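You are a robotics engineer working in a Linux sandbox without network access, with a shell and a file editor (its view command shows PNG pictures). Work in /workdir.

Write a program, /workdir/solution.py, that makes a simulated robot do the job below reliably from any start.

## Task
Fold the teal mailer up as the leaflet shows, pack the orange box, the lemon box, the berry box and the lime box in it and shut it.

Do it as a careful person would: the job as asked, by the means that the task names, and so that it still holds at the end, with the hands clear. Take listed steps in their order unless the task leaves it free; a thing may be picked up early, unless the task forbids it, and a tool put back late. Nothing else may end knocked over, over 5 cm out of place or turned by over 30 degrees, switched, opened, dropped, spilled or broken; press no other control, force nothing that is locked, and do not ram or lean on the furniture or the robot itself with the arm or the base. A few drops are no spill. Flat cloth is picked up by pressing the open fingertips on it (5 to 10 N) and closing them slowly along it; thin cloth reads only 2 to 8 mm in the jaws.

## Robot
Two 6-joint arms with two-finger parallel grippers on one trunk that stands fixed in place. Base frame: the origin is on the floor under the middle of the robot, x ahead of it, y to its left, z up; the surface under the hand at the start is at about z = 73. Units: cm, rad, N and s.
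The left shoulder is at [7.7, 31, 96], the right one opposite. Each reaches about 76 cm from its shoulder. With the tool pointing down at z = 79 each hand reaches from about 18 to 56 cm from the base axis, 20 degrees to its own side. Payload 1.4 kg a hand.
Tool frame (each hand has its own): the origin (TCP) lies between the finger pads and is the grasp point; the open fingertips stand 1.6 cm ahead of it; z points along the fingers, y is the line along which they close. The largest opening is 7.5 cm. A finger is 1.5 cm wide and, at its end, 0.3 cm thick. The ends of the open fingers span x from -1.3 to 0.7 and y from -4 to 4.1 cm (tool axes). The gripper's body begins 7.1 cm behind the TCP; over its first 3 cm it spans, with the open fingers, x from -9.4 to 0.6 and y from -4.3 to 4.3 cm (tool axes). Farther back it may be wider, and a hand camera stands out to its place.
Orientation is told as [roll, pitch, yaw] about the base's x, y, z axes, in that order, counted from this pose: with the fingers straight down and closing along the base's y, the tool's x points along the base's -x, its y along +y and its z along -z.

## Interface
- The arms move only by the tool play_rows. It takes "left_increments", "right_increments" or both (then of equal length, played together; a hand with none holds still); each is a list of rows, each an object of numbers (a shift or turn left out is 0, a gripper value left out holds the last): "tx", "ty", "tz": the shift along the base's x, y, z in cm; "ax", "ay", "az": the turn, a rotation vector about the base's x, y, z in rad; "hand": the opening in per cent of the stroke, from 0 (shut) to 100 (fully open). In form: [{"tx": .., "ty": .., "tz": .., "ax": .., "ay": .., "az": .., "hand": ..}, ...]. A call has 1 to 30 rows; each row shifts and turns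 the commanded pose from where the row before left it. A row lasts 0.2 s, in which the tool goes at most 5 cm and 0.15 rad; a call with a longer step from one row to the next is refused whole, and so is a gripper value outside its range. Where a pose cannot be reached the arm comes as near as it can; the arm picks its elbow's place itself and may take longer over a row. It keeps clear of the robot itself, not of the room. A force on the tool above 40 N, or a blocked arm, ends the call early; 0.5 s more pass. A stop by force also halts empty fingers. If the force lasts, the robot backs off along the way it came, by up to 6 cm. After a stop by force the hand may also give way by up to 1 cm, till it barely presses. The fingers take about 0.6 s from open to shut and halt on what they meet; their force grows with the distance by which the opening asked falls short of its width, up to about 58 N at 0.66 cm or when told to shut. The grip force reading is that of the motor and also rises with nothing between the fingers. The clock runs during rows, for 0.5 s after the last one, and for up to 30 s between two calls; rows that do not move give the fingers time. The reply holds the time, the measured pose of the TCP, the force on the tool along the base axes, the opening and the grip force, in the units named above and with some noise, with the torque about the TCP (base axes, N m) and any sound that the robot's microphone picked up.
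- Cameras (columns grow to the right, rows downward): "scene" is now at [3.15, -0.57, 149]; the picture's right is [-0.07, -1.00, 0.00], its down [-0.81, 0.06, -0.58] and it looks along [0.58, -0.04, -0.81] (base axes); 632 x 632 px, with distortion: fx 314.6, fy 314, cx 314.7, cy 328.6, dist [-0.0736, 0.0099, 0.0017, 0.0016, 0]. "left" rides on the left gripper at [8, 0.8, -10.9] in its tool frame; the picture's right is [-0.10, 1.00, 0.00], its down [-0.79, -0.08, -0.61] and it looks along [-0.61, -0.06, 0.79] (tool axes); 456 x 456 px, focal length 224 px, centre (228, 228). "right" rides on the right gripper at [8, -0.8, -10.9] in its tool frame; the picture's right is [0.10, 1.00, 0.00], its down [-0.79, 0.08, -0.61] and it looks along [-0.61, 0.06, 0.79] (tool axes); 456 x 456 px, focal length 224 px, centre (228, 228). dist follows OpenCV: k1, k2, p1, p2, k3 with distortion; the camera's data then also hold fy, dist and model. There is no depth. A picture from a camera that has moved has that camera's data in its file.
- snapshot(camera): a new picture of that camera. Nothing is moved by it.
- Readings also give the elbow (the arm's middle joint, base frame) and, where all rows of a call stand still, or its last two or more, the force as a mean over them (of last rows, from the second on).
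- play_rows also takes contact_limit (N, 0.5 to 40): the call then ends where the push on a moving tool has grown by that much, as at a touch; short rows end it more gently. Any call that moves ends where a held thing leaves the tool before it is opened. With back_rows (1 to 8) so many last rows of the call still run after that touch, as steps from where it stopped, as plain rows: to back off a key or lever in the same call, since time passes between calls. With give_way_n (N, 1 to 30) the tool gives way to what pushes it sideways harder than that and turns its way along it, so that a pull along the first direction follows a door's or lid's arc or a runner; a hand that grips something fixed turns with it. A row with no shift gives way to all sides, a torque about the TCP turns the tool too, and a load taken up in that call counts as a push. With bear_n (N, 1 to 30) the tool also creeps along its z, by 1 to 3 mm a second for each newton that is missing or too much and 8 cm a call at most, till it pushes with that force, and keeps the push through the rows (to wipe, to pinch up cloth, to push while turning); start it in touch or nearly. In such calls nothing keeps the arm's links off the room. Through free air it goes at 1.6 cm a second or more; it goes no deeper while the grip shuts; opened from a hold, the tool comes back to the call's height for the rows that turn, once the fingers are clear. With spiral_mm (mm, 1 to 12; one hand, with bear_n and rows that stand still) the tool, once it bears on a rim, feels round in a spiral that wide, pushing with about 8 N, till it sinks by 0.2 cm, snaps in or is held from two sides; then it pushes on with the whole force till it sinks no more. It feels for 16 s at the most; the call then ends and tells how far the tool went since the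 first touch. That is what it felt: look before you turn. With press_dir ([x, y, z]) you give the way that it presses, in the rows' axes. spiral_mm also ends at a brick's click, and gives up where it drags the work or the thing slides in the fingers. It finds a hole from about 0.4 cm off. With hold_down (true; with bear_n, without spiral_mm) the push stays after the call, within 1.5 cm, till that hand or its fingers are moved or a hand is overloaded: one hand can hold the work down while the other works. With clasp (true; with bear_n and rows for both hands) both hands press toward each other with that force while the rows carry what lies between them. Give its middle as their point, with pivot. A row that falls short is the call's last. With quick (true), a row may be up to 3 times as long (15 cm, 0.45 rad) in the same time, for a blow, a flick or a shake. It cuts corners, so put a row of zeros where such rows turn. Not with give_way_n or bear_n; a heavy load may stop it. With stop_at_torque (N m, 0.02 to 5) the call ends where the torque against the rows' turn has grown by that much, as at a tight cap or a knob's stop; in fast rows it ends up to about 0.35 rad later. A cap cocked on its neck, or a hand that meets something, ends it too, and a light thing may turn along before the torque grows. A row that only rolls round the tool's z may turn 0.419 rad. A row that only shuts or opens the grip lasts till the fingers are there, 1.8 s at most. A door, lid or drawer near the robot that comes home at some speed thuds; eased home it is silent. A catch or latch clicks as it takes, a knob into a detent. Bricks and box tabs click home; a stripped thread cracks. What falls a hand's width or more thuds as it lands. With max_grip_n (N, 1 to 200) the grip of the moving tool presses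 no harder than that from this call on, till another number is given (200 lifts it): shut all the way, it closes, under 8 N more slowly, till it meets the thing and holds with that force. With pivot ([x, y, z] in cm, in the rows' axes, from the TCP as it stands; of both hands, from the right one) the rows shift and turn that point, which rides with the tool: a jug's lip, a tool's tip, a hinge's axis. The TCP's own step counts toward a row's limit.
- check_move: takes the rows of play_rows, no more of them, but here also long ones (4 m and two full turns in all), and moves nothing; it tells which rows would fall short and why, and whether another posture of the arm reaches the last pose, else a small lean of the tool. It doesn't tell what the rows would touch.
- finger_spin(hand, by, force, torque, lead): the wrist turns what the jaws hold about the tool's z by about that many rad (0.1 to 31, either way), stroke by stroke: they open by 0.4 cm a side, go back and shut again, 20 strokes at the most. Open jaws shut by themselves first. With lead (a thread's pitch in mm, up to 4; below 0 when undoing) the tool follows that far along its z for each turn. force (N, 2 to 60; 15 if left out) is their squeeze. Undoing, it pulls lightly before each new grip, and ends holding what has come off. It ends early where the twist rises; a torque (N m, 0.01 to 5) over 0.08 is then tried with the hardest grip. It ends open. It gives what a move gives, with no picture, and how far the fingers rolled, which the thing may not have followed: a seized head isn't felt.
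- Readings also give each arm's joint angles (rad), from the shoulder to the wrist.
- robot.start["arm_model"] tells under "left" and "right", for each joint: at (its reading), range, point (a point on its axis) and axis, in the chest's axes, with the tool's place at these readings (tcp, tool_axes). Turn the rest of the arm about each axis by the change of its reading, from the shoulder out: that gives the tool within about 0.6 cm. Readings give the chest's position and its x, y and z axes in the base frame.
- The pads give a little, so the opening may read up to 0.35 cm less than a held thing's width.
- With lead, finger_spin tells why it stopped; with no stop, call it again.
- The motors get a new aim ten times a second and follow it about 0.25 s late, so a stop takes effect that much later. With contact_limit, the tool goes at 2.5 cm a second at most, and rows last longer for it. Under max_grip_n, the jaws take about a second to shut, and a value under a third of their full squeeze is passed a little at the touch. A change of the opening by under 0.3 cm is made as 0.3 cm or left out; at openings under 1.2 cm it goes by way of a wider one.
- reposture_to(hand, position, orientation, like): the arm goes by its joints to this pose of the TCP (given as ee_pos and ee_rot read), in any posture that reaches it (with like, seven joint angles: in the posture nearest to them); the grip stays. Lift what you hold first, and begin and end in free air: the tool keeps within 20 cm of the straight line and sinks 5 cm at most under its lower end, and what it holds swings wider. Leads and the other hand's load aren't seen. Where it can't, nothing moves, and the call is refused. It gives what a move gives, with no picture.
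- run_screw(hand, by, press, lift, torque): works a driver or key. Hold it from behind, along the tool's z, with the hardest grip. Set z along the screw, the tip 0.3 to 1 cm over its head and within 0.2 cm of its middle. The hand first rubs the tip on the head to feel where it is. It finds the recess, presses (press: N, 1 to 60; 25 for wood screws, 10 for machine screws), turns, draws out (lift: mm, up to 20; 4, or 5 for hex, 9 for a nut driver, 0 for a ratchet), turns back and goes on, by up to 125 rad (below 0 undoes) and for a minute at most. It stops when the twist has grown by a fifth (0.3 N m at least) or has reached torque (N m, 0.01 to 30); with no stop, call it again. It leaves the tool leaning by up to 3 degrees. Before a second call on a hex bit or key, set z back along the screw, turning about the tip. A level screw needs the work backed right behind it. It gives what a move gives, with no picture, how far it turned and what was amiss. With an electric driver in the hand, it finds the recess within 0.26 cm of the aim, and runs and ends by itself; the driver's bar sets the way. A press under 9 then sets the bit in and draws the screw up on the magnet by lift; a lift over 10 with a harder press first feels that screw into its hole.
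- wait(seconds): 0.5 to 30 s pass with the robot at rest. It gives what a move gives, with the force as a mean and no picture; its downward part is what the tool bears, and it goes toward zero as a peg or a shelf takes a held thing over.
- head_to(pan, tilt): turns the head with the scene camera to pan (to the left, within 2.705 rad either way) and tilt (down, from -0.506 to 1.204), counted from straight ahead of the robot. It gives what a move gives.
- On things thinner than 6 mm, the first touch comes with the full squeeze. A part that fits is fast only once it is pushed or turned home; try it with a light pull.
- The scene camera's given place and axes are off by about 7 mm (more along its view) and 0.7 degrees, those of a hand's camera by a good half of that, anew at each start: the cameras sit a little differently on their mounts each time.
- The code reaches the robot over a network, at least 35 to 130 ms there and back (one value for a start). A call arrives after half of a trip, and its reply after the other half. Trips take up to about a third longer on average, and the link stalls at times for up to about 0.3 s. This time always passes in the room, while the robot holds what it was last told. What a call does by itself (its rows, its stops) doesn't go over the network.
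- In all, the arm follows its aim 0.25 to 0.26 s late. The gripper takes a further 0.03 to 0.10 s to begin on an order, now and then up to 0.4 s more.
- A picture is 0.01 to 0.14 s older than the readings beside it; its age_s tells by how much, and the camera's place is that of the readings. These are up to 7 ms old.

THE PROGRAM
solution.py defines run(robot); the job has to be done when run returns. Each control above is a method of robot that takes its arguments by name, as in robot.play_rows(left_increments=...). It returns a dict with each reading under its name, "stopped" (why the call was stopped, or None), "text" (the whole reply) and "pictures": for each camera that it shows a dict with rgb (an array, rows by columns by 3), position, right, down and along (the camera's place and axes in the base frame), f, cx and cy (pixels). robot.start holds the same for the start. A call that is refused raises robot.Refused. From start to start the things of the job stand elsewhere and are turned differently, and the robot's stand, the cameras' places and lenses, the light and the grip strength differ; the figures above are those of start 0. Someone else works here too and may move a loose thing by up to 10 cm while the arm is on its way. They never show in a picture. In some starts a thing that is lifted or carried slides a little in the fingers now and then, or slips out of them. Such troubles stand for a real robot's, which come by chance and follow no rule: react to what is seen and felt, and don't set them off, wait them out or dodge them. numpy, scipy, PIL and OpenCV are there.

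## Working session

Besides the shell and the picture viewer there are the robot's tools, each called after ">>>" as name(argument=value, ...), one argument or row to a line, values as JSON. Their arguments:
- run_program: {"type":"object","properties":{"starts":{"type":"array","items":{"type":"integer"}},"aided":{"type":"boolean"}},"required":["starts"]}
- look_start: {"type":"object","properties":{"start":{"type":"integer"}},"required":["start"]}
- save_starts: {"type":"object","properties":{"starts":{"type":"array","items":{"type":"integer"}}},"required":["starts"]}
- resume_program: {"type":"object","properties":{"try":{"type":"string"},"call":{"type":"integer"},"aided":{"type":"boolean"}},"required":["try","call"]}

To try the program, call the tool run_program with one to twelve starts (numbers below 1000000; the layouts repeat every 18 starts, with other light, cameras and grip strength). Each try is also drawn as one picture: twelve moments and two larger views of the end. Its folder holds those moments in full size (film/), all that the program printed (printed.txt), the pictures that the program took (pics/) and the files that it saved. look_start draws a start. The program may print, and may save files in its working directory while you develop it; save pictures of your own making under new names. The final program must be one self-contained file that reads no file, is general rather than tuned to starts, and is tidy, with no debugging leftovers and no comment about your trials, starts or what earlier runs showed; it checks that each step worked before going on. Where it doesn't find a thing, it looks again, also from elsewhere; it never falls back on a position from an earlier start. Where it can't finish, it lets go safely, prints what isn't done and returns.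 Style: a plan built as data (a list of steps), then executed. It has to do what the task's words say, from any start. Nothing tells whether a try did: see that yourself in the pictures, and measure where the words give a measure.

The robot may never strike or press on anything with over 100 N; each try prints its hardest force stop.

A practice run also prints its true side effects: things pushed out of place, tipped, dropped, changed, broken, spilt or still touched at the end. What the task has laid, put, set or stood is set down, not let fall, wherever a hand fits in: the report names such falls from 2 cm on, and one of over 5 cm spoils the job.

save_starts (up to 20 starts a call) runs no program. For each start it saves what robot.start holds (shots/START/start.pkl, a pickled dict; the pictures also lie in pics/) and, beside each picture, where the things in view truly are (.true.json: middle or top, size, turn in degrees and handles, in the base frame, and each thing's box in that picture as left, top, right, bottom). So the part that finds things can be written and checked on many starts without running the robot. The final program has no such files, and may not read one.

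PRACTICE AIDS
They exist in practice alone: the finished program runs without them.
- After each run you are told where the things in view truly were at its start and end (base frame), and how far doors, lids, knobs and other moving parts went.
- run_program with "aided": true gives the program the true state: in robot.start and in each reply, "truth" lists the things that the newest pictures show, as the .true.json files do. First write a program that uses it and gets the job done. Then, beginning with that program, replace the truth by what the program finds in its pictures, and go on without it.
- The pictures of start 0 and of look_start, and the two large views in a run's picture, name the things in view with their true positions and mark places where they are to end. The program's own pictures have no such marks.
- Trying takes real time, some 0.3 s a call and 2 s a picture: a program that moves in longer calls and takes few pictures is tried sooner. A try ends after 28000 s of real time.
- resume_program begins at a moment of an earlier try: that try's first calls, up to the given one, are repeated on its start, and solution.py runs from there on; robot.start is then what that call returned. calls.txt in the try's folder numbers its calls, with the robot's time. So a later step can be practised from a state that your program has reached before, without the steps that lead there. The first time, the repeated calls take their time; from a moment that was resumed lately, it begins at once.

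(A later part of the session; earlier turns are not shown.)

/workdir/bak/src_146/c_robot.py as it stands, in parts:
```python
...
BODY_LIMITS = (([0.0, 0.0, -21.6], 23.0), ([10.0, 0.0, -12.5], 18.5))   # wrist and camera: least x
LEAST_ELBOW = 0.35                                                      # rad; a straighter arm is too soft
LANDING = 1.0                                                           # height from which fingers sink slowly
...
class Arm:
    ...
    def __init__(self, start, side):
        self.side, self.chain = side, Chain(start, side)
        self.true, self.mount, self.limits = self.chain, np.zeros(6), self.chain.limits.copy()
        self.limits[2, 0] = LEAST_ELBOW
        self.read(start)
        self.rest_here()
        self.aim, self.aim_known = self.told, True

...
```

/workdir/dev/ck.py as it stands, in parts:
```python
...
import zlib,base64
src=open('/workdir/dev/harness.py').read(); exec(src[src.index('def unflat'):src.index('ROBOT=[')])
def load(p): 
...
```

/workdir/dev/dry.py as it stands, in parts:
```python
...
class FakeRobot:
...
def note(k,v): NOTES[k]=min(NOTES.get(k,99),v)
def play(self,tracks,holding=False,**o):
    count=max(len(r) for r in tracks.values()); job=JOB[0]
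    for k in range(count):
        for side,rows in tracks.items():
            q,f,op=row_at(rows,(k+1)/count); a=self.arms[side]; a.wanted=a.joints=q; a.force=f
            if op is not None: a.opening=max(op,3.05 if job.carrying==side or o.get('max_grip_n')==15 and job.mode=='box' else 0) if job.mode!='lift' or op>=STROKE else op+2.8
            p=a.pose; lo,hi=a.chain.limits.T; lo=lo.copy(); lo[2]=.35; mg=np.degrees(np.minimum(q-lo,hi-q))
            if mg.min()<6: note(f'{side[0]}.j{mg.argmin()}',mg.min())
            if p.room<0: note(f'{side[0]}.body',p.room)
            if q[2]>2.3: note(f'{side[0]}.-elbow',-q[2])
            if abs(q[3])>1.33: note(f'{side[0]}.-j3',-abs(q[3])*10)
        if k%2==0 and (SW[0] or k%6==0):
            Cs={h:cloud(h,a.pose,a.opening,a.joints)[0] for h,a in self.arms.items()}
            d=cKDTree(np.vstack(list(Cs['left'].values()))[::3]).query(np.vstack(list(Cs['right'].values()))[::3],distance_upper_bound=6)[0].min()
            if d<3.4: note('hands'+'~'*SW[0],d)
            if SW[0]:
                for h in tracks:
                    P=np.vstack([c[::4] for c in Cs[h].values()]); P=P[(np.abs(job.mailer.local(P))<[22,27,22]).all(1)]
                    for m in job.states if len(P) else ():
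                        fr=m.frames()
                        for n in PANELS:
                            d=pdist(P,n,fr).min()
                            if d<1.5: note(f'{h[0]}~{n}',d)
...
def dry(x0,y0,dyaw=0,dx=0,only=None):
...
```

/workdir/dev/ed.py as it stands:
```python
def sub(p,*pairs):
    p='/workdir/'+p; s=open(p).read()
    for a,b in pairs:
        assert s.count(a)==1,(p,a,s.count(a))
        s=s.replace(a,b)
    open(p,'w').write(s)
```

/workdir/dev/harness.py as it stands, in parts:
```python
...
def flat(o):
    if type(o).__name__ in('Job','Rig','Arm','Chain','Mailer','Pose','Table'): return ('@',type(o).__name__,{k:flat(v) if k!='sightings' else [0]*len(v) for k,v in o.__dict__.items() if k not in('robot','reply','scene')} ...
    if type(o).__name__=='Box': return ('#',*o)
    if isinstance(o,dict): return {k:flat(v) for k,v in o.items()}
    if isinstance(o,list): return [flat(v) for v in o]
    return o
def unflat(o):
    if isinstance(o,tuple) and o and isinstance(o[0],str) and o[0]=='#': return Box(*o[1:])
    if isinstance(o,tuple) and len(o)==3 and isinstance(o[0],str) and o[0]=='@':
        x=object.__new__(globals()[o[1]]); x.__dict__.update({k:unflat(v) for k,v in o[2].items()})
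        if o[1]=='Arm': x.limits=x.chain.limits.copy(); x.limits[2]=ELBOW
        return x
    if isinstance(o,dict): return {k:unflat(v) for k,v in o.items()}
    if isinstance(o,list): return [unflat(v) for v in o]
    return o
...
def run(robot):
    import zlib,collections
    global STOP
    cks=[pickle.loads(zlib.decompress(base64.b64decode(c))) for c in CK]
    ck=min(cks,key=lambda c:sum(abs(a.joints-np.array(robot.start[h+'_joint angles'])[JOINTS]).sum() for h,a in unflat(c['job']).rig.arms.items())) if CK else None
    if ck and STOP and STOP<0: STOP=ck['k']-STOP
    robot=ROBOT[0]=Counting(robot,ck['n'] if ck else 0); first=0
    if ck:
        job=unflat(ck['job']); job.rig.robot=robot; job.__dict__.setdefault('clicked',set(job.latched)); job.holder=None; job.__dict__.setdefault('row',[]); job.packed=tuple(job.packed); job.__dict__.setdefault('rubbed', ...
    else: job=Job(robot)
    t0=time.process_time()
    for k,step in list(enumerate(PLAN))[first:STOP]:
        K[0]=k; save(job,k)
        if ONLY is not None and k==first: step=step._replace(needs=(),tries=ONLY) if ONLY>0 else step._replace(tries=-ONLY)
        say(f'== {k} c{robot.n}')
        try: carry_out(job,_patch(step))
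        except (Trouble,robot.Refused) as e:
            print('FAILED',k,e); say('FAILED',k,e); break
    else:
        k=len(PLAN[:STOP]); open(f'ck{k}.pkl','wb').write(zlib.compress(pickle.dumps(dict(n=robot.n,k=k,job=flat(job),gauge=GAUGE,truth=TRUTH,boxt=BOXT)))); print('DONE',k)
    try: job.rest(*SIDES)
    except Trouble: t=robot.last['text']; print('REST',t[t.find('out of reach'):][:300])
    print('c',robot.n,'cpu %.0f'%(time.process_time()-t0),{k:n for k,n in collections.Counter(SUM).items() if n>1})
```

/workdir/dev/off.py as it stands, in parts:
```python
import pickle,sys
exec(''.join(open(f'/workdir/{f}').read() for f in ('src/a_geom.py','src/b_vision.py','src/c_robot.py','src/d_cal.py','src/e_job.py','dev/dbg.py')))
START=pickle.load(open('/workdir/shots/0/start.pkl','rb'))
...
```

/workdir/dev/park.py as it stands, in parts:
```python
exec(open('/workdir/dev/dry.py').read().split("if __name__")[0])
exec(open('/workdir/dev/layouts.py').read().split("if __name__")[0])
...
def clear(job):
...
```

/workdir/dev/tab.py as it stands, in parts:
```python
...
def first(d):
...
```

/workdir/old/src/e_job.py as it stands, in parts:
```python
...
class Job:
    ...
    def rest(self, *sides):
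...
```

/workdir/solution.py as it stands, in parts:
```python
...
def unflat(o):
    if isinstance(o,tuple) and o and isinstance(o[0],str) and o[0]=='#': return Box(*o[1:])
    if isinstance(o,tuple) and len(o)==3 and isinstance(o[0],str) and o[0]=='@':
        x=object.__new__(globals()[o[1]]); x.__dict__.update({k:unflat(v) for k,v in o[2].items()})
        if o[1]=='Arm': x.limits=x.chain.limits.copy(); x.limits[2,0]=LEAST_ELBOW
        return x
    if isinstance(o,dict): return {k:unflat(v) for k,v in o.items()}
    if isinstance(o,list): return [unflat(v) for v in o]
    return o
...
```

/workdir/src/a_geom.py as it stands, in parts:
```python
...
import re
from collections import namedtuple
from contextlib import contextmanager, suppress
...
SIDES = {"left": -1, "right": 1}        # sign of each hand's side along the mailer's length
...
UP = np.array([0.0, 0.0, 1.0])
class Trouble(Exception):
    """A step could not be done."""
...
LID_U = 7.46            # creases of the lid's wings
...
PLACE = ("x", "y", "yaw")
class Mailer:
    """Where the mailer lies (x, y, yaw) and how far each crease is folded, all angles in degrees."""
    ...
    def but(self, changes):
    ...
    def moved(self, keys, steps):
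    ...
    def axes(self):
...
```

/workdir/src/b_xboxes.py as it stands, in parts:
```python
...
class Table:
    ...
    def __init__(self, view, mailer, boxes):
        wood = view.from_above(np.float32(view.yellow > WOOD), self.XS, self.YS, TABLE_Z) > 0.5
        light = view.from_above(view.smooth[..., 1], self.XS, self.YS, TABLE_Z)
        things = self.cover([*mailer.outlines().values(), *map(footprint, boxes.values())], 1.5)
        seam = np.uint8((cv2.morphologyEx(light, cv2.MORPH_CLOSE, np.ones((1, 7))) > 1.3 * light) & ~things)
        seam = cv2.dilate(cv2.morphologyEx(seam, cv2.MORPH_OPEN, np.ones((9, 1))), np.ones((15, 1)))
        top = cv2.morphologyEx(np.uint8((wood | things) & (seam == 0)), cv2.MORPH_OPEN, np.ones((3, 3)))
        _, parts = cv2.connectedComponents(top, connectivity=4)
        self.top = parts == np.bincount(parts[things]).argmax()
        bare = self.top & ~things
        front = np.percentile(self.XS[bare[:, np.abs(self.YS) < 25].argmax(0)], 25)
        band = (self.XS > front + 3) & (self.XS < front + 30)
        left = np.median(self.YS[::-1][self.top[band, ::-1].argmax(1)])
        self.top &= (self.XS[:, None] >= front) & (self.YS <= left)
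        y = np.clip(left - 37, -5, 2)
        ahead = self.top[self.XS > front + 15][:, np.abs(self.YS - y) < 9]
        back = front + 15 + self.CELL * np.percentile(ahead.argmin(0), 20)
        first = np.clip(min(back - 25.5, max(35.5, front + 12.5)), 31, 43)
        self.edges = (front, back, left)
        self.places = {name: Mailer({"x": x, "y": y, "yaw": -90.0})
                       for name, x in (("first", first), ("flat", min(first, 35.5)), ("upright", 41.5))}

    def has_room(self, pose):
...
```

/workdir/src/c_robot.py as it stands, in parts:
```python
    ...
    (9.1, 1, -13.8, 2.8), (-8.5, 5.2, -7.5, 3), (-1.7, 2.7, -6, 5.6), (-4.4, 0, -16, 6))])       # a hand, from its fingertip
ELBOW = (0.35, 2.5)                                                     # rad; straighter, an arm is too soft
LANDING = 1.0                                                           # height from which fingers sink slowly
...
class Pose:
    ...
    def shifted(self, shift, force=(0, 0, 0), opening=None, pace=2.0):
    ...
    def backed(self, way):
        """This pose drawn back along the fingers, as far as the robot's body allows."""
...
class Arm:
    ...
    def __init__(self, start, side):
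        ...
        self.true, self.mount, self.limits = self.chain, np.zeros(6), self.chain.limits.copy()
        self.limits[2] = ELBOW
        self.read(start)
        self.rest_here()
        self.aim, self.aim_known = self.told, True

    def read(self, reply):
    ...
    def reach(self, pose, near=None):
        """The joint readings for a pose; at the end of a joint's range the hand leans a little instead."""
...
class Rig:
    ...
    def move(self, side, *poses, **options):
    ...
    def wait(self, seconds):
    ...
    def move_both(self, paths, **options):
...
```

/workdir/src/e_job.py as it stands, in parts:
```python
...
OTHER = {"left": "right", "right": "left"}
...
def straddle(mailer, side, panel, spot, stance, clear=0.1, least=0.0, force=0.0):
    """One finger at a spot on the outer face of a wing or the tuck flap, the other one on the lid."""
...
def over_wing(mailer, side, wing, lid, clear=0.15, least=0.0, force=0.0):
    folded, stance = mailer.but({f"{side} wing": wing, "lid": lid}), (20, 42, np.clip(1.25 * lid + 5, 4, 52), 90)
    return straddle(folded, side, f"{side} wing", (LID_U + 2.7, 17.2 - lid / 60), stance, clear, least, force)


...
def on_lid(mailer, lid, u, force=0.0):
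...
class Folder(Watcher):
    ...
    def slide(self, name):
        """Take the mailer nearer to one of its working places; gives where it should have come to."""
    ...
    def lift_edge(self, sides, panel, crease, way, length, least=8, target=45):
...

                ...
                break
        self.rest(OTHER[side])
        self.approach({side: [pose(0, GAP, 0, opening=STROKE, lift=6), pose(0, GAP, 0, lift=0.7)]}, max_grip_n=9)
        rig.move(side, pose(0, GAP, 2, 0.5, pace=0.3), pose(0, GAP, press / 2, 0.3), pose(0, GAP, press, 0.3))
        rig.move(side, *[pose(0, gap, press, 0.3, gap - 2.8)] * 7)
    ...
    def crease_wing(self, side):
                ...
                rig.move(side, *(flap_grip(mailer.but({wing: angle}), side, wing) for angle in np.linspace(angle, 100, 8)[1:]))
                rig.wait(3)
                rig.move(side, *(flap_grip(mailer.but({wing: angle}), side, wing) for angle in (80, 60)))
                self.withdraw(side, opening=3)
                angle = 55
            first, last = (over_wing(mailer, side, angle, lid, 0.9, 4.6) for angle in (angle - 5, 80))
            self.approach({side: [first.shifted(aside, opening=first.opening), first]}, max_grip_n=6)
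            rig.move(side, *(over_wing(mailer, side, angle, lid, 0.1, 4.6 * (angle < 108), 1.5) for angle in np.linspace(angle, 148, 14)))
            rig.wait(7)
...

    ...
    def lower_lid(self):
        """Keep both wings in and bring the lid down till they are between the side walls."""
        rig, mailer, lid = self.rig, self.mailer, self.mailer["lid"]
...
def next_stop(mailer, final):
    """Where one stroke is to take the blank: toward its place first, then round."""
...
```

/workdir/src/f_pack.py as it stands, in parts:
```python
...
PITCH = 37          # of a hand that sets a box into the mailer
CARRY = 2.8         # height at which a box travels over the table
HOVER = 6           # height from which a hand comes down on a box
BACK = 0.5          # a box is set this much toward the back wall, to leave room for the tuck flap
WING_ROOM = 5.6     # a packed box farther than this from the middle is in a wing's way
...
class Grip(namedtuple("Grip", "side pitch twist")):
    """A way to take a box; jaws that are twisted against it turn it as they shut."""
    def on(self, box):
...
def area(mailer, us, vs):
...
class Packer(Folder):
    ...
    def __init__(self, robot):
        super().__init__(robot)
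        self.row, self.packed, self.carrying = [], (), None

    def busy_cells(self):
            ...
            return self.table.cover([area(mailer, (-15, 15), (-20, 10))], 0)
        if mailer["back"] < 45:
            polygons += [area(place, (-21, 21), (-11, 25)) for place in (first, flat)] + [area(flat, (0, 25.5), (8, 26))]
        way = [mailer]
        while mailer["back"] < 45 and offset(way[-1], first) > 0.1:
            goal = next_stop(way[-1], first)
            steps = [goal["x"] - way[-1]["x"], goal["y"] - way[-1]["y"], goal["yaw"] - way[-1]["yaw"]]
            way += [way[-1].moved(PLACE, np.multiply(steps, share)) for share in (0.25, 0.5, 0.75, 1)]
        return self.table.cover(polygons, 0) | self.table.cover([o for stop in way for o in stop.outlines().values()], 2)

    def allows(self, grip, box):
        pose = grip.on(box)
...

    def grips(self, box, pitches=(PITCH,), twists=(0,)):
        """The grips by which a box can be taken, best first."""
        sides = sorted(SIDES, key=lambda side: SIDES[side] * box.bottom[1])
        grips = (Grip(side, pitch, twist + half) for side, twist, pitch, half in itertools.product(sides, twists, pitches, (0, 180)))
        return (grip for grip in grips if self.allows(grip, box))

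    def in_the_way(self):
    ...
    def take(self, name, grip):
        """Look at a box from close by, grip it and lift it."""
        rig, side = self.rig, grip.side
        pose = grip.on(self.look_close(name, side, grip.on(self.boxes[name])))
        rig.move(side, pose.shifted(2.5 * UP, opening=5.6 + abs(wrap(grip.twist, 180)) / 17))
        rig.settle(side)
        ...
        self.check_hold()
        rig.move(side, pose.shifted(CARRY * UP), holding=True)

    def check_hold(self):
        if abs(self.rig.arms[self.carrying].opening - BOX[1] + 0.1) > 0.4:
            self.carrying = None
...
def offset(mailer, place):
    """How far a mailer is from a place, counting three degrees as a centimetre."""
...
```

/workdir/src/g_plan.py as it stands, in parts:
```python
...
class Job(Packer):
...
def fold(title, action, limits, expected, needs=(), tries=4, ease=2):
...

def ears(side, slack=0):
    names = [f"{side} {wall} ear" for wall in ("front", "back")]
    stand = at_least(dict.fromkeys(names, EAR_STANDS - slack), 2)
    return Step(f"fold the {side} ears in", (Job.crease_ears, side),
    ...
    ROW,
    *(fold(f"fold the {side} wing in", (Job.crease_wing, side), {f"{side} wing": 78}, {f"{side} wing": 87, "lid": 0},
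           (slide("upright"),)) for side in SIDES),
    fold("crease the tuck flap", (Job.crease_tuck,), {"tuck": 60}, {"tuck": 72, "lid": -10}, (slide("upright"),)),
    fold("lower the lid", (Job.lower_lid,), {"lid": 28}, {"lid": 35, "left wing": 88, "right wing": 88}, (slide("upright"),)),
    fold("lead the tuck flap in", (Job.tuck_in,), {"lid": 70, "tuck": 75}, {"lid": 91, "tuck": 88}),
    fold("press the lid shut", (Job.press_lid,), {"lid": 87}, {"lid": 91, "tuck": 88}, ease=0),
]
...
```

```bash
cd /workdir; cat > /tmp/e.py <<'E'
exec(open('/workdir/dev/ed.py').read())
sub('src/c_robot.py',
("ELBOW = (0.35, 2.5)                                                     # rad; straighter, an arm is too soft",
 "LEAST_ELBOW = 0.35                                                      # rad; a straighter arm is too soft"),
("        self.limits[2] = ELBOW\n","        self.limits[2, 0] = LEAST_ELBOW\n"))
sub('dev/harness.py',("x.limits[2]=ELBOW","x.limits[2,0]=LEAST_ELBOW"),("job.holder=None;","job.holder=None; job.failed=Counter();"),("'robot','reply','scene')","'robot','reply','scene','failed')"))
sub('dev/dry.py',("            if q[2]>2.3: note(f'{side[0]}.-elbow',-q[2])\n",""),("abs(q[3])>1.33","abs(q[3])>1.33 and not SW[0]"))
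sub('src/a_geom.py',("from collections import namedtuple","from collections import Counter, namedtuple"))
sub('src/b_xboxes.py',
('''        self.places = {name: Mailer({"x": x, "y": y, "yaw": -90.0})
                       for name, x in (("first", first), ("flat", min(first, 35.5)), ("upright", 41.5))}
''','''        self.places = {name: Mailer({"x": x, "y": y, "yaw": yaw}) for name, x, yaw in (
            ("first", first, -90.0 if first > 33.5 else -60.0), ("flat", min(first, 35.5), -90.0), ("upright", 41.5, -90.0))}
'''))
sub('src/f_pack.py',
('''        self.row, self.packed, self.carrying = [], (), None
''','''        self.row, self.packed, self.carrying, self.failed = [], (), None, Counter()
'''),
('''        if mailer["back"] < 45:
            polygons += [area(place, (-21, 21), (-11, 25)) for place in (first, flat)] + [area(flat, (0, 25.5), (8, 26))]
        way = [mailer]
        while mailer["back"] < 45 and offset(way[-1], first) > 0.1:
            goal = next_stop(way[-1], first)
            steps = [goal["x"] - way[-1]["x"], goal["y"] - way[-1]["y"], goal["yaw"] - way[-1]["yaw"]]
            way += [way[-1].moved(PLACE, np.multiply(steps, share)) for share in (0.25, 0.5, 0.75, 1)]
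''','''        way = [mailer]
        if mailer["back"] < 45:
            polygons += [area(flat, (-21, 21), (-11, 25)), area(flat, (0, 25.5), (8, 26))]
            for place in (first, flat):
                while offset(way[-1], place) > 0.1:
                    steps = np.array([next_stop(way[-1], place)[key] - way[-1][key] for key in PLACE])
                    way += [way[-1].moved(PLACE, steps * share) for share in (0.25, 0.5, 0.75, 1)]
'''),
('''    def grips(self, box, pitches=(PITCH,), twists=(0,)):
        """The grips by which a box can be taken, best first."""
        sides = sorted(SIDES, key=lambda side: SIDES[side] * box.bottom[1])
        grips = (Grip(side, pitch, twist + half) for side, twist, pitch, half in itertools.product(sides, twists, pitches, (0, 180)))
        return (grip for grip in grips if self.allows(grip, box))
''','''    def grips(self, box, pitches=(PITCH,), twists=(0,)):
        """The grips by which a box can be taken, best first; one that has failed twice comes last."""
        sides = sorted(SIDES, key=lambda side: SIDES[side] * box.bottom[1])
        grips = (Grip(side, pitch, twist + half) for side, twist, pitch, half in itertools.product(sides, twists, pitches, (0, 180)))
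        return (grip for grip in sorted(grips, key=lambda grip: self.failed[grip] // 2) if self.allows(grip, box))
'''),
('''        rig, side = self.rig, grip.side
        pose = grip.on(self.look_close''','''        rig, side = self.rig, grip.side
        self.failed[grip] += 1
        pose = grip.on(self.look_close'''),
('''        rig.move(side, pose.shifted(CARRY * UP), holding=True)

''','''        rig.move(side, pose.shifted(CARRY * UP), holding=True)
        self.failed.clear()

'''))
sub('src/e_job.py',
('''                break
        self.rest(OTHER[side])
''','''                break
        else:
            raise Trouble("no hand reaches the edge")
        self.rest(OTHER[side])
'''),
("4.6 * (angle < 108), 1.5) for angle in np.linspace(angle, 148, 14)))","4.6 * (angle < 108), 2.5) for angle in np.linspace(angle, 160, 16)))"),
('''        rig.wait(3)
        last = {side: over_wing(mailer, side, 84, 36, 0.6, 4) for side in SIDES}
        rig.move_both({side: [over_wing(mailer, side, 88, 48, 0.3, 3.5), pose, pose.shifted(aside[side])] for side, pose in last.items()})
        self.touching.clear()
''','''        off = {side: over_wing(mailer, side, 84, 52, 0.6, 4) for side in SIDES}
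        taking = on_lid(mailer, 44, 3.5)
        rig.move("left", off["left"], off["left"].shifted(aside["left"] + 2 * UP), taking.shifted(3 * UP, opening=0), taking,
                 on_lid(mailer, 57, 3.5, 0.7))
        rig.move("right", off["right"], off["right"].shifted(aside["right"]))
        rig.move("left", on_lid(mailer, 68, 3.5, 1))
        rig.wait(4)
        rig.move("left", on_lid(mailer, 48, 3.5), on_lid(mailer, 30, 3.5), on_lid(mailer, 30, 3.5).backed(6))
        self.touching.clear()
'''),
('''till they are between the side walls."""''','''till they are between the side walls; then one hand presses it on."""'''))
E
python3 /tmp/e.py; python3 dev/dry.py "35.5,0 35.5,-4,3,1" lower_lid crease_wing tuck_in pack & ROT=30 python3 dev/dry.py "31,0 31,-4" lift_edge slide raise_back crease_back; wait; grep -n "^==" runs/142_start27/log.txt | tail -8;  grep -n "^==" runs/142_start34/log.txt | tail -12
```

```text
x0,y0 31.0 0.0 0 0
x0,y0 31.0 -4.0 0 0
x0,y0 35.5 0.0 0 0
x0,y0 35.5 -4.0 3.0 1.0
   crease_wing right {'r.j5': 3.7, 'r.-j3': -14.2}
   lower_lid {'r.j3': 3.1, 'r.-j3': -14.7}
   tuck_in {'l~lid': 1.4, 'l~left wing': 1.4}
90:== 17 c672
94:== 18 c699
98:== 19 c730
99:== 20 c730
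102:== 21 c759
105:== 22 c790
110:== 23 c823
117:== 24 c864
75:== 14 c538
83:== 15 c609
88:== 16 c655
92:== 17 c682
96:== 18 c714
100:== 19 c744
101:== 20 c744
104:== 21 c776
107:== 22 c807
110:== 23 c828
115:== 24 c855
118:== 25 c889
```

```bash
cd /workdir; cat > /tmp/t.py <<'E'
__name__='x'
exec(open('/workdir/dev/dry.py').read())
job=Job(FakeRobot())
for y0,dyaw,x in ((-5,0,41.5),(-5,4,42.7),(-5,-4,42.7),(-5,4,40.3),(2,0,41.5),(2,4,42.7),(2,-4,42.7)):
  m=Mailer(dict(x=x,y=y0,yaw=-90+dyaw,back=90,lid=-9))
  for side in SIDES:
    out=[]
    for lean in (4,10,15,20):
        f=m.but({f'{side} wing':76})
        p=straddle(f,side,f'{side} wing',(LID_U+2.7,17.3),(20,42,lean,90),0.6,4.4)
        out.append([round(job.rig.arms[side].reach(q)[k],2) for q,k in ((p,3),(p.shifted(m.axes[:,0]*5*SIDES[side]+UP),3),(p,5))])
    print(y0,dyaw,x,side,out)
E
python3 /tmp/t.py; grep -h "^     ->" runs/142_start*/log.txt | grep -o "lid=[-0-9]*" | sort | uniq -c; sed -n 99,125p runs/142_start27/log.txt | cut -c1-200
```

```text
-5 0 41.5 left [[np.float64(1.05), np.float64(1.13), np.float64(-1.5)], [np.float64(0.88), np.float64(0.96), np.float64(-1.49)], [np.float64(0.74), np.float64(0.83), np.float64(-1.49)], [np.float64(0.61), np.float64(0.69), np.float64(-1.49)]]
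-5 0 41.5 right [[np.float64(1.18), np.float64(1.3), np.float64(-1.78)], [np.float64(1.01), np.float64(1.14), np.float64(-1.77)], [np.float64(0.87), np.float64(1.01), np.float64(-1.77)], [np.float64(0.74), np.float64(0.87), np.float64(-1.76)]]
-5 4 42.7 left [[np.float64(0.98), np.float64(1.05), np.float64(-1.43)], [np.float64(0.81), np.float64(0.89), np.float64(-1.42)], [np.float64(0.68), np.float64(0.76), np.float64(-1.41)], [np.float64(0.56), np.float64(0.63), np.float64(-1.41)]]
-5 4 42.7 right [[np.float64(1.33), np.float64(1.47), np.float64(-1.87)], [np.float64(1.15), np.float64(1.28), np.float64(-1.86)], [np.float64(1.0), np.float64(1.14), np.float64(-1.86)], [np.float64(0.85), np.float64(0.99), np.float64(-1.85)]]
-5 -4 42.7 left [[np.float64(1.24), np.float64(1.33), np.float64(-1.61)], [np.float64(1.03), np.float64(1.12), np.float64(-1.6)], [np.float64(0.88), np.float64(0.97), np.float64(-1.59)], [np.float64(0.73), np.float64(0.82), np.float64(-1.59)]]
-5 -4 42.7 right [[np.float64(1.11), np.float64(1.23), np.float64(-1.71)], [np.float64(0.95), np.float64(1.07), np.float64(-1.69)], [np.float64(0.81), np.float64(0.94), np.float64(-1.69)], [np.float64(0.68), np.float64(0.81), np.float64(-1.68)]]
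-5 4 40.3 left [[np.float64(0.89), np.float64(0.97), np.float64(-1.4)], [np.float64(0.74), np.float64(0.82), np.float64(-1.39)], [np.float64(0.62), np.float64(0.7), np.float64(-1.39)], [np.float64(0.5), np.float64(0.58), np.float64(-1.39)]]
-5 4 40.3 right [[np.float64(1.24), np.float64(1.37), np.float64(-1.86)], [np.float64(1.07), np.float64(1.2), np.float64(-1.85)], [np.float64(0.93), np.float64(1.07), np.float64(-1.84)], [np.float64(0.79), np.float64(0.94), np.float64(-1.84)]]
2 0 41.5 left [[np.float64(1.13), np.float64(1.24), np.float64(-1.69)], [np.float64(0.96), np.float64(1.08), np.float64(-1.68)], [np.float64(0.82), np.float64(0.94), np.float64(-1.68)], [np.float64(0.69), np.float64(0.81), np.float64(-1.67)]]
2 0 41.5 right [[np.float64(1.08), np.float64(1.18), np.float64(-1.58)], [np.float64(0.9), np.float64(1.01), np.float64(-1.57)], [np.float64(0.77), np.float64(0.87), np.float64(-1.57)], [np.float64(0.64), np.float64(0.74), np.float64(-1.56)]]
2 4 42.7 left [[np.float64(1.06), np.float64(1.17), np.float64(-1.62)], [np.float64(0.9), np.float64(1.01), np.float64(-1.6)], [np.float64(0.76), np.float64(0.87), np.float64(-1.6)], [np.float64(0.63), np.float64(0.74), np.float64(-1.59)]]
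2 4 42.7 right [[np.float64(1.25), np.float64(1.36), np.float64(-1.68)], [np.float64(1.06), np.float64(1.16), np.float64(-1.67)], [np.float64(0.9), np.float64(1.01), np.float64(-1.67)], [np.float64(0.76), np.float64(0.87), np.float64(-1.66)]]
2 -4 42.7 left [[np.float64(1.29), np.float64(1.41), np.float64(-1.79)], [np.float64(1.1), np.float64(1.23), np.float64(-1.78)], [np.float64(0.95), np.float64(1.08), np.float64(-1.77)], [np.float64(0.81), np.float64(0.93), np.float64(-1.77)]]
2 -4 42.7 right [[np.float64(1.01), np.float64(1.1), np.float64(-1.51)], [np.float64(0.84), np.float64(0.94), np.float64(-1.5)], [np.float64(0.71), np.float64(0.8), np.float64(-1.49)], [np.float64(0.58), np.float64(0.67), np.float64(-1.49)]]
      4 lid=-0
      5 lid=-1
      1 lid=-2
      1 lid=-3
      1 lid=-5
      1 lid=-6
      1 lid=-7
      3 lid=-8
      1 lid=-9
      6 lid=0
     10 lid=1
      2 lid=19
      3 lid=2
      1 lid=21
      1 lid=22
      1 lid=27
      1 lid=28
      4 lid=29
      3 lid=3
      1 lid=30
      1 lid=31
      1 lid=4
      1 lid=7
      3 lid=81
      6 lid=82
      1 lid=83
      1 lid=89
      1 lid=9
      3 lid=93
== 20 c730
[c730 t1294] crease_wing left
     -> lid=1 lw=83 y=-2.0 ERR 
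== 21 c759
[c759 t1355] crease_wing right
     -> lid=1 rw=89 y=-1.5 ERR rw+6
== 22 c790
[c790 t1419] slide upright
     -> rw=85 x=41.8 y=-0.9 yaw=-90 ERR 
[c802 t1436] crease_tuck
     -> lid=-9 tuck=69 rw=82 x=42.1 y=-0.5 ERR lw+5 rw+6
== 23 c823
[c823 t1483] lower_lid
     -> lid=9 tuck=66 lw=80 rw=81 x=39.2 y=2.1 yaw=-81 ERR 
[c837 t1508] slide upright
     -> lid=7 x=41.3 y=-0.7 yaw=-89 ERR tuck-5
[c851 t1526] lower_lid
     -> lid=30 lw=80 rw=86 yaw=-86 ERR 
== 24 c864
[c864 t1548] tuck_in
     -> lid=21 tuck=74 rw=80 x=35.8 y=-7.8 yaw=-75 ERR tuck-5
[c897 t1599] tuck_in
     -> lid=22 tuck=77 lw=77 rw=83 x=32.5 y=-15.1 yaw=-64 ERR tuck-4 x+0.3
[c930 t1653] tuck_in
     !! c955 the right hand cannot reach [ 29.2 -23.9  87.4] 
     -> lid=19 tuck=65 lw=80 rw=85 x=31.5 yaw=-30 ERR 
[c963 t1702] tuck_in
```

```bash
cd /workdir; cat > /tmp/e.py <<'E'
exec(open('/workdir/dev/ed.py').read())
sub('src/e_job.py',("np.clip(1.25 * lid + 5, 4, 52)","np.clip(1.25 * lid, 10, 52)"))
sub('src/f_pack.py',("BACK = 0.5 ","BACK = 0.7 "))
sub('src/g_plan.py',
('''    *(fold(f"fold the {side} wing in", (Job.crease_wing, side), {f"{side} wing": 78}, {f"{side} wing": 87, "lid": 0},
           (slide("upright"),)) for side in SIDES),
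''','''    *WINGS,
'''),
('''    fold("lower the lid", (Job.lower_lid,), {"lid": 28}, {"lid": 35, "left wing": 88, "right wing": 88}, (slide("upright"),)),
    fold("lead the tuck flap in", (Job.tuck_in,), {"lid": 70, "tuck": 75}, {"lid": 91, "tuck": 88}),
''','''    LOWER,
    fold("lead the tuck flap in", (Job.tuck_in,), {"lid": 70, "tuck": 75}, {"lid": 91, "tuck": 88}, (LOWER, slide("upright"))),
'''),
('''

def ears(''','''WINGS = [fold(f"fold the {side} wing in", (Job.crease_wing, side), {f"{side} wing": 79}, {f"{side} wing": 87, "lid": 0}, (slide("upright"),))
         for side in SIDES]
LOWER = fold("lower the lid", (Job.lower_lid,), {"lid": 33}, {"lid": 38, "left wing": 88, "right wing": 88}, (*WINGS, slide("upright")))


def ears('''))
E
python3 /tmp/e.py; sh dev/mk.sh None 142_start27:20 142_start33:15 142_start34:15
```

```text
runs/142_start27/ck20.pkl call 730
runs/142_start33/ck15.pkl call 507
runs/142_start34/ck15.pkl call 609
```

>>> resume_program(
  try="142_start27",
  call=730,
  aided=true,
)

```text
start 27: the program ran to its end; ended at 2022 s after 498 calls; force stops 0; side effects: none; picture: runs/147_start27/film.png
truly, at the start (base frame, cm): teal mailer middle [28.0, -2.5, 73.1], turned -90.0 degrees; orange box middle [39.0, 30.8, 73.9], turned 124.0 degrees; teal mailer inside top [28.4, -2.5, 73.2], turned -90.0 degrees; lemon box middle [38.3, -18.2, 73.9], turned -162.0 degrees; berry box middle [50.4, 26.1, 73.9], turned -176.0 degrees; lime box middle [52.3, -29.6, 73.9], turned 120.0 degrees; teal mailer right back ear middle [35.2, -12.6, 73.1], turned to 0.0 degrees (shut 90.0, open 0.0); teal mailer right wall top middle [28.0, -16.0, 73.1], turned to -0.0 degrees (shut 90.0, open 0.0); teal mailer right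 inner wall middle [28.0, -18.7, 73.1], turned to -0.0 degrees (shut 90.0, open 0.0); teal mailer right outer wall middle [28.0, -13.3, 73.1], turned to -0.0 degrees (shut 90.0, open 0.0); teal mailer right lid wing middle [42.9, -11.8, 73.1], turned to 0.0 degrees (shut 90.0, open 0.0); teal mailer back wall middle [35.4, -2.5, 73.1], turned to -0.0 degrees (shut 90.0, open 0.0); teal mailer right front ear middle [20.8, -12.6, 73.1], turned to -0.0 degrees (shut 90.0, open 0.0); teal mailer lid middle [42.7, -2.5, 73.1], turned to -0.0 degrees (shut 90.0, open 0.0); mill crank middle [39.0, 50.3, 76.1], turned -90.0 degrees; teal mailer tuck flap middle [49.7, -2.5, 73.1], turned to -0.0 degrees (shut 90.0, open 0.0)
truly, at the end (base frame, cm): teal mailer middle [44.8, -28.6, 73.1], turned -105.0 degrees; orange box middle [45.6, -22.7, 74.1], turned 165.0 degrees; lemon box middle [44.8, -26.0, 74.1], turned 164.0 degrees; berry box middle [44.2, -29.5, 74.1], turned 166.0 degrees; lime box middle [44.0, -32.9, 74.1], turned 166.0 degrees; cracked liner middle [39.5, -49.0, 81.7], turned 90.0 degrees; teal mailer tuck flap middle [40.4, -27.5, 83.9], turned to 49.2 degrees (shut 90.0, open 0.0); teal mailer right lid wing middle [43.0, -35.5, 79.9], turned to 101.6 degrees (shut 90.0, open 0.0); teal mailer right wall top middle [42.8, -36.4, 78.1], turned to 91.5 degrees (shut 90.0, open 0.0); flask cup middle [37.5, -65.0, 89.6], turned -90.0 degrees; mill crank middle [39.0, 50.3, 76.1], turned -90.0 degrees; teal mailer lid middle [46.0, -28.9, 81.2], turned to 50.9 degrees (shut 90.0, open 0.0); teal mailer right outer wall middle [42.7, -36.7, 75.6], turned to 89.4 degrees (shut 90.0, open 0.0); teal mailer right inner wall middle [42.8, -36.2, 75.7], turned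 to 87.7 degrees (shut 90.0, open 0.0); domed thumb nut middle [45.0, 47.0, 75.0], turned 90.0 degrees; teal mailer front wall middle [40.0, -27.4, 75.6], turned to 89.8 degrees (shut 90.0, open 0.0)
truly, parts that move: teal mailer right back ear turns from 90 (shut) to 0 (open) degrees: 0 at the start, -8.5 to 140.3 on the way, 89.4 at the end; teal mailer right wall top turns from 90 (shut) to 0 (open) degrees: -0 at the start, -1.1 to 99.2 on the way, 91.5 at the end; teal mailer right inner wall turns from 90 (shut) to 0 (open) degrees: -0 at the start, -0.1 to 108.3 on the way, 87.7 at the end; teal mailer right outer wall turns from 90 (shut) to 0 (open) degrees: -0 at the start, -0.2 to 90.6 on the way, 89.4 at the end; teal mailer right lid wing turns from 90 (shut) to 0 (open) degrees: 0 at the start, -19.2 to 172 on the way, 101.6 at the end; teal mailer back wall turns from 90 (shut) to 0 (open) degrees: -0 at the start, -0.2 to 144.7 on the way, 89.2 at the end; teal mailer right front ear turns from 90 (shut) to 0 (open) degrees: -0 at the start, -11.9 to 146.2 on the way, 89.4 at the end; teal mailer lid turns from 90 (shut) to 0 (open) degrees: -0 at the start, -24.5 to 87.2 on the way, 50.9 at the end
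slide the mailer to its place: the mailer has moved
slide the mailer to its place: the mailer has moved
slide the mailer to its place: the mailer has moved
slide the mailer to its place: the mailer has moved
slide the mailer to its place: the mailer has moved
slide the mailer to its place: the mailer has moved
slide the mailer to its place: the mailer has moved
slide the mailer to its place: the mailer has moved
slide the mailer to its place: the mailer has moved
slide the mailer to its place: the mailer has moved
slide the mailer to its place: the mailer has moved
slide the mailer to its place: the mailer has moved
slide the mailer to its place: the mailer has moved
slide the mailer to its place: the mailer has moved
slide the mailer to its place: the mailer has moved
slide the mailer to its place: the mailer has moved
slide the mailer to its place: a pose was out of reach
slide the mailer to its place: a pose was out of reach
slide the mailer to its place: a pose was out of reach
FAILED 24 could not slide the mailer to its place
c 1228 cpu 80 {'slide upright': 25, 'tuck_in': 2}
```

>>> resume_program(
  try="142_start33",
  call=507,
  aided=true,
)

```text
start 33: the program ran to its end; ended at 2008 s after 735 calls; force stops 1, the hardest at 40 N; side effects: none; picture: runs/148_start33/film.png
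truly, at the start (base frame, cm): teal mailer middle [41.1, 5.4, 73.1], turned 120.0 degrees; orange box middle [47.8, 30.1, 73.9], turned 137.0 degrees; teal mailer inside top [40.8, 5.2, 73.2], turned 120.0 degrees; lemon box middle [38.9, -32.0, 73.9], turned -2.0 degrees; berry box middle [64.4, 24.5, 73.9], turned -70.0 degrees; lime box middle [53.3, -24.4, 73.9], turned 10.0 degrees; teal mailer left lid wing middle [32.9, -10.0, 73.1], turned to 0.0 degrees (shut 90.0, open 0.0); teal mailer left back ear middle [39.9, -6.9, 73.1], turned to 0.0 degrees (shut 90.0, open 0.0); teal mailer lid middle [28.4, -1.9, 73.1], turned to -0.0 degrees (shut 90.0, open 0.0); teal mailer tuck flap middle [22.3, -5.3, 73.1], turned to -0.0 degrees (shut 90.0, open 0.0); teal mailer back wall middle [34.7, 1.8, 73.1], turned to -0.0 degrees (shut 90.0, open 0.0); teal mailer left outer wall middle [46.5, -3.9, 73.1], turned to -0.0 degrees (shut 90.0, open 0.0); teal mailer left wall top middle [47.9, -6.3, 73.1], turned to -0.0 degrees (shut 90.0, open 0.0); teal mailer left inner wall middle [49.2, -8.6, 73.1], turned to -0.0 degrees (shut 90.0, open 0.0); teal mailer right lid wing middle [23.7, 6.1, 73.1], turned to 0.0 degrees (shut 90.0, open 0.0); teal mailer right back ear middle [29.8, 10.6, 73.1], turned to 0.0 degrees (shut 90.0, open 0.0)
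truly, at the end (base frame, cm): teal mailer middle [40.4, 1.7, 73.1], turned -97.0 degrees; lemon box middle [40.6, 3.6, 74.1], turned -11.0 degrees; berry box middle [39.9, 0.3, 74.1], turned -13.0 degrees; lime box middle [39.4, -3.4, 74.1], turned -12.0 degrees; flask cup middle [47.5, -60.0, 89.6], turned -90.0 degrees; cracked liner middle [49.5, -44.0, 81.7], turned 90.0 degrees; flask casing middle [47.5, -60.0, 80.5], turned -90.0 degrees; mill crank middle [49.0, 55.3, 76.1], turned -90.0 degrees; ring burr middle [43.5, 63.5, 74.3], turned -120.0 degrees; domed thumb nut middle [55.0, 52.0, 75.0], turned 90.0 degrees; teal mailer left lid wing middle [41.0, 8.7, 79.4], turned to 102.2 degrees (shut 90.0, open 0.0); teal mailer left wall top middle [41.4, 9.7, 78.1], turned to 96.9 degrees (shut 90.0, open 0.0); parts board middle [55.0, 55.0, 74.1], turned -90.0 degrees; setting wheel middle [55.0, 58.3, 74.4], turned 90.0 degrees; teal mailer left outer wall middle [41.4, 9.9, 75.6], turned to 89.5 degrees (shut 90.0, open 0.0); teal mailer right lid wing middle [39.2, -5.5, 79.4], turned to 95.1 degrees (shut 90.0, open 0.0)
truly, parts that move: teal mailer left lid wing turns from 90 (shut) to 0 (open) degrees: 0 at the start, 0 to 172 on the way, 102.2 at the end; teal mailer left back ear turns from 90 (shut) to 0 (open) degrees: 0 at the start, -6.4 to 145.7 on the way, 89.4 at the end; teal mailer lid turns from 90 (shut) to 0 (open) degrees: -0 at the start, -24.3 to 87.3 on the way, 54.1 at the end; teal mailer tuck flap turns from 90 (shut) to 0 (open) degrees: -0 at the start, -0 to 98.8 on the way, 45.7 at the end; teal mailer back wall turns from 90 (shut) to 0 (open) degrees: -0 at the start, -0.3 to 143 on the way, 90.7 at the end; teal mailer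 left outer wall turns from 90 (shut) to 0 (open) degrees: -0 at the start, -1.5 to 90.5 on the way, 89.5 at the end; teal mailer left wall top turns from 90 (shut) to 0 (open) degrees: -0 at the start, -0.8 to 103.3 on the way, 96.9 at the end; teal mailer left inner wall turns from 90 (shut) to 0 (open) degrees: -0 at the start, -0 to 107.1 on the way, 82.2 at the end
slide the mailer to its place: the mailer has moved
slide the mailer to its place: the mailer has moved
slide the mailer to its place: the mailer has moved
slide the mailer to its place: the mailer has moved
slide the mailer to its place: the mailer has moved
slide the mailer to its place: the mailer has moved
slide the mailer to its place: the mailer has moved
slide the mailer to its place: the mailer has moved
slide the mailer to its place: the mailer has moved
slide the mailer to its place: the mailer has moved
slide the mailer to its place: the mailer has moved
slide the mailer to its place: the mailer has moved
slide the mailer to its place: the mailer has moved
slide the mailer to its place: the mailer has moved
slide the mailer to its place: the mailer has moved
slide the mailer to its place: the mailer has moved
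slide the mailer to its place: the mailer has moved
slide the mailer to its place: the mailer has moved
slide the mailer to its place: the mailer has moved
slide the mailer to its place: the mailer has moved
slide the mailer to its place: the mailer has moved
FAILED 24 could not lead the tuck flap in
c 1242 cpu 105 {'slide upright': 28, 'tuck_in': 4}
```

>>> resume_program(
  try="142_start34",
  call=609,
  aided=true,
)

```text
start 34: the program ran to its end; ended at 2092 s after 661 calls; force stops 1, the hardest at 40 N; side effects: none; picture: runs/149_start34/film.png
truly, at the start (base frame, cm): teal mailer middle [33.4, -9.3, 73.1], turned -75.0 degrees; orange box middle [48.0, 18.7, 73.9], turned -109.0 degrees; teal mailer inside top [33.8, -9.2, 73.2], turned -75.0 degrees; lemon box middle [34.1, -36.2, 73.9], turned -3.0 degrees; berry box middle [50.1, 8.5, 74.0], turned -152.0 degrees; lime box middle [51.2, -33.7, 73.9], turned -22.0 degrees; mill crank middle [44.0, 45.3, 76.1], turned -90.0 degrees; teal mailer right front ear middle [29.1, -21.0, 73.1], turned to -0.0 degrees (shut 90.0, open 0.0); ring burr middle [38.5, 53.5, 74.3], turned -120.0 degrees; teal mailer right wall top middle [37.0, -22.4, 73.1], turned to -0.0 degrees (shut 90.0, open 0.0); teal mailer right outer wall middle [36.3, -19.8, 73.1], turned to -0.0 degrees (shut 90.0, open 0.0); teal mailer right inner wall middle [37.7, -25.0, 73.1], turned to -0.0 degrees (shut 90.0, open 0.0); domed thumb nut middle [50.0, 42.0, 75.0], turned 90.0 degrees; setting wheel middle [50.0, 48.3, 74.4], turned 90.0 degrees; mill spindle middle [56.0, 48.5, 80.0], turned 90.0 degrees; teal mailer right back ear middle [43.1, -17.2, 73.1], turned to 0.0 degrees (shut 90.0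, open 0.0)
truly, at the end (base frame, cm): teal mailer middle [39.9, -3.8, 73.1], turned -93.0 degrees; lemon box middle [40.4, -2.6, 74.1], turned -11.0 degrees; berry box middle [40.2, -6.0, 74.1], turned 171.0 degrees; lime box middle [39.9, -9.2, 74.1], turned -9.0 degrees; cracked liner middle [44.5, -54.0, 81.7], turned 90.0 degrees; mill crank middle [44.0, 45.3, 76.1], turned -90.0 degrees; ring burr middle [38.5, 53.5, 74.3], turned -120.0 degrees; domed thumb nut middle [50.0, 42.0, 75.0], turned 90.0 degrees; flask cup middle [42.5, -70.0, 89.6], turned -90.0 degrees; setting wheel middle [50.0, 48.3, 74.4], turned 90.0 degrees; parts board middle [50.0, 45.0, 74.1], turned -90.0 degrees; mill spindle middle [56.0, 48.5, 80.0], turned 90.0 degrees; teal mailer right lid wing middle [39.2, -10.9, 79.4], turned to 102.3 degrees (shut 90.0, open 0.0); teal mailer right wall top middle [39.5, -11.9, 78.1], turned to 90.8 degrees (shut 90.0, open 0.0); cone burr middle [56.0, 42.0, 75.1], turned 90.0 degrees; teal mailer right outer wall middle [39.5, -12.1, 75.6], turned to 89.5 degrees (shut 90.0, open 0.0)
truly, parts that move: teal mailer right front ear turns from 90 (shut) to 0 (open) degrees: -0 at the start, -27.8 to 150.6 on the way, 89.4 at the end; teal mailer right wall top turns from 90 (shut) to 0 (open) degrees: -0 at the start, -1.1 to 102.8 on the way, 90.8 at the end; teal mailer right outer wall turns from 90 (shut) to 0 (open) degrees: -0 at the start, -1.6 to 90.5 on the way, 89.5 at the end; teal mailer right inner wall turns from 90 (shut) to 0 (open) degrees: -0 at the start, -0.3 to 107.8 on the way, 88.4 at the end; teal mailer right back ear turns from 90 (shut) to 0 (open) degrees: 0 at the start, -11.4 to 147 on the way, 89.4 at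 the end; teal mailer left back ear turns from 90 (shut) to 0 (open) degrees: 0 at the start, -11.4 to 140.1 on the way, 89.4 at the end; teal mailer left outer wall turns from 90 (shut) to 0 (open) degrees: 0 at the start, -2.7 to 90.5 on the way, 89.5 at the end; teal mailer left wall top turns from 90 (shut) to 0 (open) degrees: 0 at the start, -0.7 to 102.1 on the way, 96.9 at the end
slide the mailer to its place: the mailer has moved
slide the mailer to its place: the mailer has moved
slide the mailer to its place: the mailer has moved
slide the mailer to its place: the mailer has moved
slide the mailer to its place: the mailer has moved
slide the mailer to its place: the mailer has moved
slide the mailer to its place: the mailer has moved
slide the mailer to its place: the mailer has moved
slide the mailer to its place: the mailer has moved
FAILED 24 could not lead the tuck flap in
c 1270 cpu 93 {'slide upright': 19, 'crease_tuck': 2, 'tuck_in': 4}
```

```bash
cd /workdir; for r in 147_start27 148_start33 149_start34; do echo $r; grep -v "mailer has moved" runs/$r/log.txt | cut -c1-190 | awk '/^== 24/{n=1} n{c++} c<9'; done
```

```text
147_start27
== 20 c731
[c731 t1294] crease_wing left
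     -> front=90 back=90 lid=1 tuck=6 lfe=90 lbe=90 lo=90 lr=90 li=90 lw=92 rfe=90 rbe=90 ro=90 rr=90 ri=90 rw=2 x=42.8 y=-1.9 yaw=-91 ERR tuck+5
== 21 c762
[c762 t1358] slide upright
     -> tuck=4 lw=93 x=42.0 y=-1.0 yaw=-90 ERR 
[c776 t1376] crease_wing right
     -> lid=2 rw=93 y=-0.7 ERR rw-9
== 22 c806
[c806 t1441] crease_tuck
     -> lid=-5 tuck=61 x=42.6 ERR rw-9
== 23 c827
[c827 t1489] lower_lid
     -> lid=42 tuck=53 lw=93 rw=94 x=43.9 yaw=-91 ERR tuck-6 rw-8
== 24 c843
[c843 t1523] slide upright
     -> lw=91 x=45.4 y=-3.9 yaw=-97 ERR tuck-6 lw-4 rw-8
[c856 t1538] slide upright
     -> rw=89 x=46.3 y=-6.6 yaw=-102 ERR tuck-5 rw-13
[c869 t1552] slide upright
     -> lw=94 x=47.0 y=-9.2 yaw=-106 ERR tuck-5 rw-13
[c882 t1566] slide upright
148_start33
== 15 c508
[c508 t958] park
[c523 t985] slide upright
     -> front=90 back=90 tuck=2 lfe=90 lbe=90 lo=90 lr=90 li=90 rfe=90 rbe=90 ro=90 rr=90 ri=90 rw=2 x=41.8 y=2.0 yaw=-90 ERR 
[c538 t1006] pack orange
     -> x=42.3 yaw=-92 ERR 
     row [-4.6] true [-4.8  0.6  1.1  2.   0. ]
== 16 c562
[c562 t1041] pack lemon
     -> tuck=1 rw=-0 ERR 
     row [-5.1 -1.7] true [-5.1  0.7  1.1  0.   0. ] [-1.7  0.5  1.1  0.   0. ]
== 17 c594
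[c594 t1086] pack berry
     -> rw=3 ERR 
     row [-5.1 -1.7  1.4] true [-5.1  0.6  1.1  0.   0. ] [-1.8  0.5  1.1  0.   0. ] [1.5 0.3 1.1 0.  0. ]
== 18 c620
[c620 t1126] pack lime
     ->  ERR 
     row [-5.1 -1.8  1.4  5. ] true [-5.   0.6  1.1  0.   0. ] [-1.8  0.5  1.1  0.   0. ] [1.4 0.2 1.1 0.  0. ] [5.  0.4 1.1 0.  0. ]
== 19 c648
== 20 c648
[c648 t1167] crease_wing left
     -> lid=2 lw=94 y=1.9 ERR lw-8
== 21 c678
[c678 t1232] crease_wing right
     -> lid=3 tuck=-0 rw=94 x=43.0 y=2.7 ERR lw-8
== 22 c709
[c709 t1298] slide upright
     -> x=42.0 y=2.0 yaw=-90 ERR lw-8
[c720 t1315] crease_tuck
     -> lid=-6 tuck=61 x=42.4 y=2.3 yaw=-88 ERR lw-8 rw-4
== 23 c741
[c741 t1365] lower_lid
     -> lid=43 tuck=54 lw=94 rw=88 x=43.7 ERR lw-8 rw-10
== 24 c757
[c757 t1400] slide upright
     -> tuck=52 rw=90 x=44.7 y=5.7 yaw=-83 ERR tuck-4 lw-8 rw-7
[c770 t1416] slide upright
     -> rw=94 x=45.8 y=8.3 yaw=-81 ERR lw-8
[c783 t1430] slide upright
     -> x=46.6 y=11.3 yaw=-76 ERR lw-8 y+0.3 yaw+1.0
[c796 t1444] slide upright
149_start34
== 15 c610
[c610 t1125] park
[c628 t1150] pack orange
     -> front=90 back=90 lfe=90 lbe=90 lo=90 lr=90 li=90 rfe=90 rbe=90 ro=90 rr=90 ri=90 x=42.2 y=-4.8 yaw=-89 ERR x+0.3
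     row [-4.3] true [-4.3  0.5  1.1  0.   0. ]
== 16 c658
[c658 t1191] pack lemon
     -> rw=2 x=43.0 y=-3.9 yaw=-87 ERR 
     row [-4.7 -1. ] true [-4.7  0.4  1.1 -1.   0. ] [-1.   0.5  1.1 -1.   0. ]
== 17 c688
[c688 t1233] slide upright
     -> x=41.9 y=-4.7 yaw=-90 ERR x+0.3
[c705 t1256] pack berry
     ->  ERR x+0.3
     row [-5.2 -1.9  1.3] true [-5.1  0.7  1.1 -2.   0. ] [-1.9  0.7  1.1 -2.   0. ] [ 1.4  0.6  1.1 -1.   0. ]
== 18 c735
[c735 t1295] pack lime
     -> rw=1 x=42.3 y=-4.3 ERR 
     row [-5.  -1.8  1.4  5. ] true [-5.1  0.7  1.1 -2.   0. ] [-1.9  0.7  1.1 -2.   0. ] [ 1.4  0.6  1.1 -1.   0. ] [ 5.   0.4  1.1 -1.   0. ]
== 19 c763
== 20 c763
[c763 t1335] crease_wing left
     -> lid=2 lw=92 y=-5.0 ERR lw-10
== 21 c795
[c795 t1400] crease_wing right
     -> lid=2 rw=94 x=42.9 ERR lw-9 rw-8
== 22 c826
[c826 t1466] slide upright
     -> x=42.2 y=-5.0 yaw=-90 ERR lw-8 rw-8 x+0.3
[c841 t1486] crease_tuck
     -> lid=0 tuck=55 x=42.6 y=-5.5 ERR lw-8 rw-8
[c860 t1532] crease_tuck
     -> lid=-1 tuck=59 x=43.1 y=-6.2 ERR lw-8 rw-8
== 23 c880
[c880 t1579] slide upright
     -> tuck=55 x=41.4 y=-4.9 yaw=-90 ERR lw-8 rw-8
[c893 t1596] lower_lid
     -> lid=43 tuck=52 lw=91 rw=94 x=42.0 yaw=-94 ERR tuck-5 lw-10 rw-8
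== 24 c909
[c909 t1629] slide upright
     -> rw=91 x=43.0 y=-8.1 yaw=-98 ERR lw-12 rw-11 yaw+1.2
[c922 t1643] slide upright
     -> tuck=48 lw=94 x=40.8 y=-5.1 yaw=-95 ERR lw-8 rw-11
[c938 t1662] slide upright
     -> tuck=46 rw=92 x=40.5 y=-5.1 yaw=-96 ERR tuck-5 lw-8 rw-9
[c954 t1681] slide upright
```

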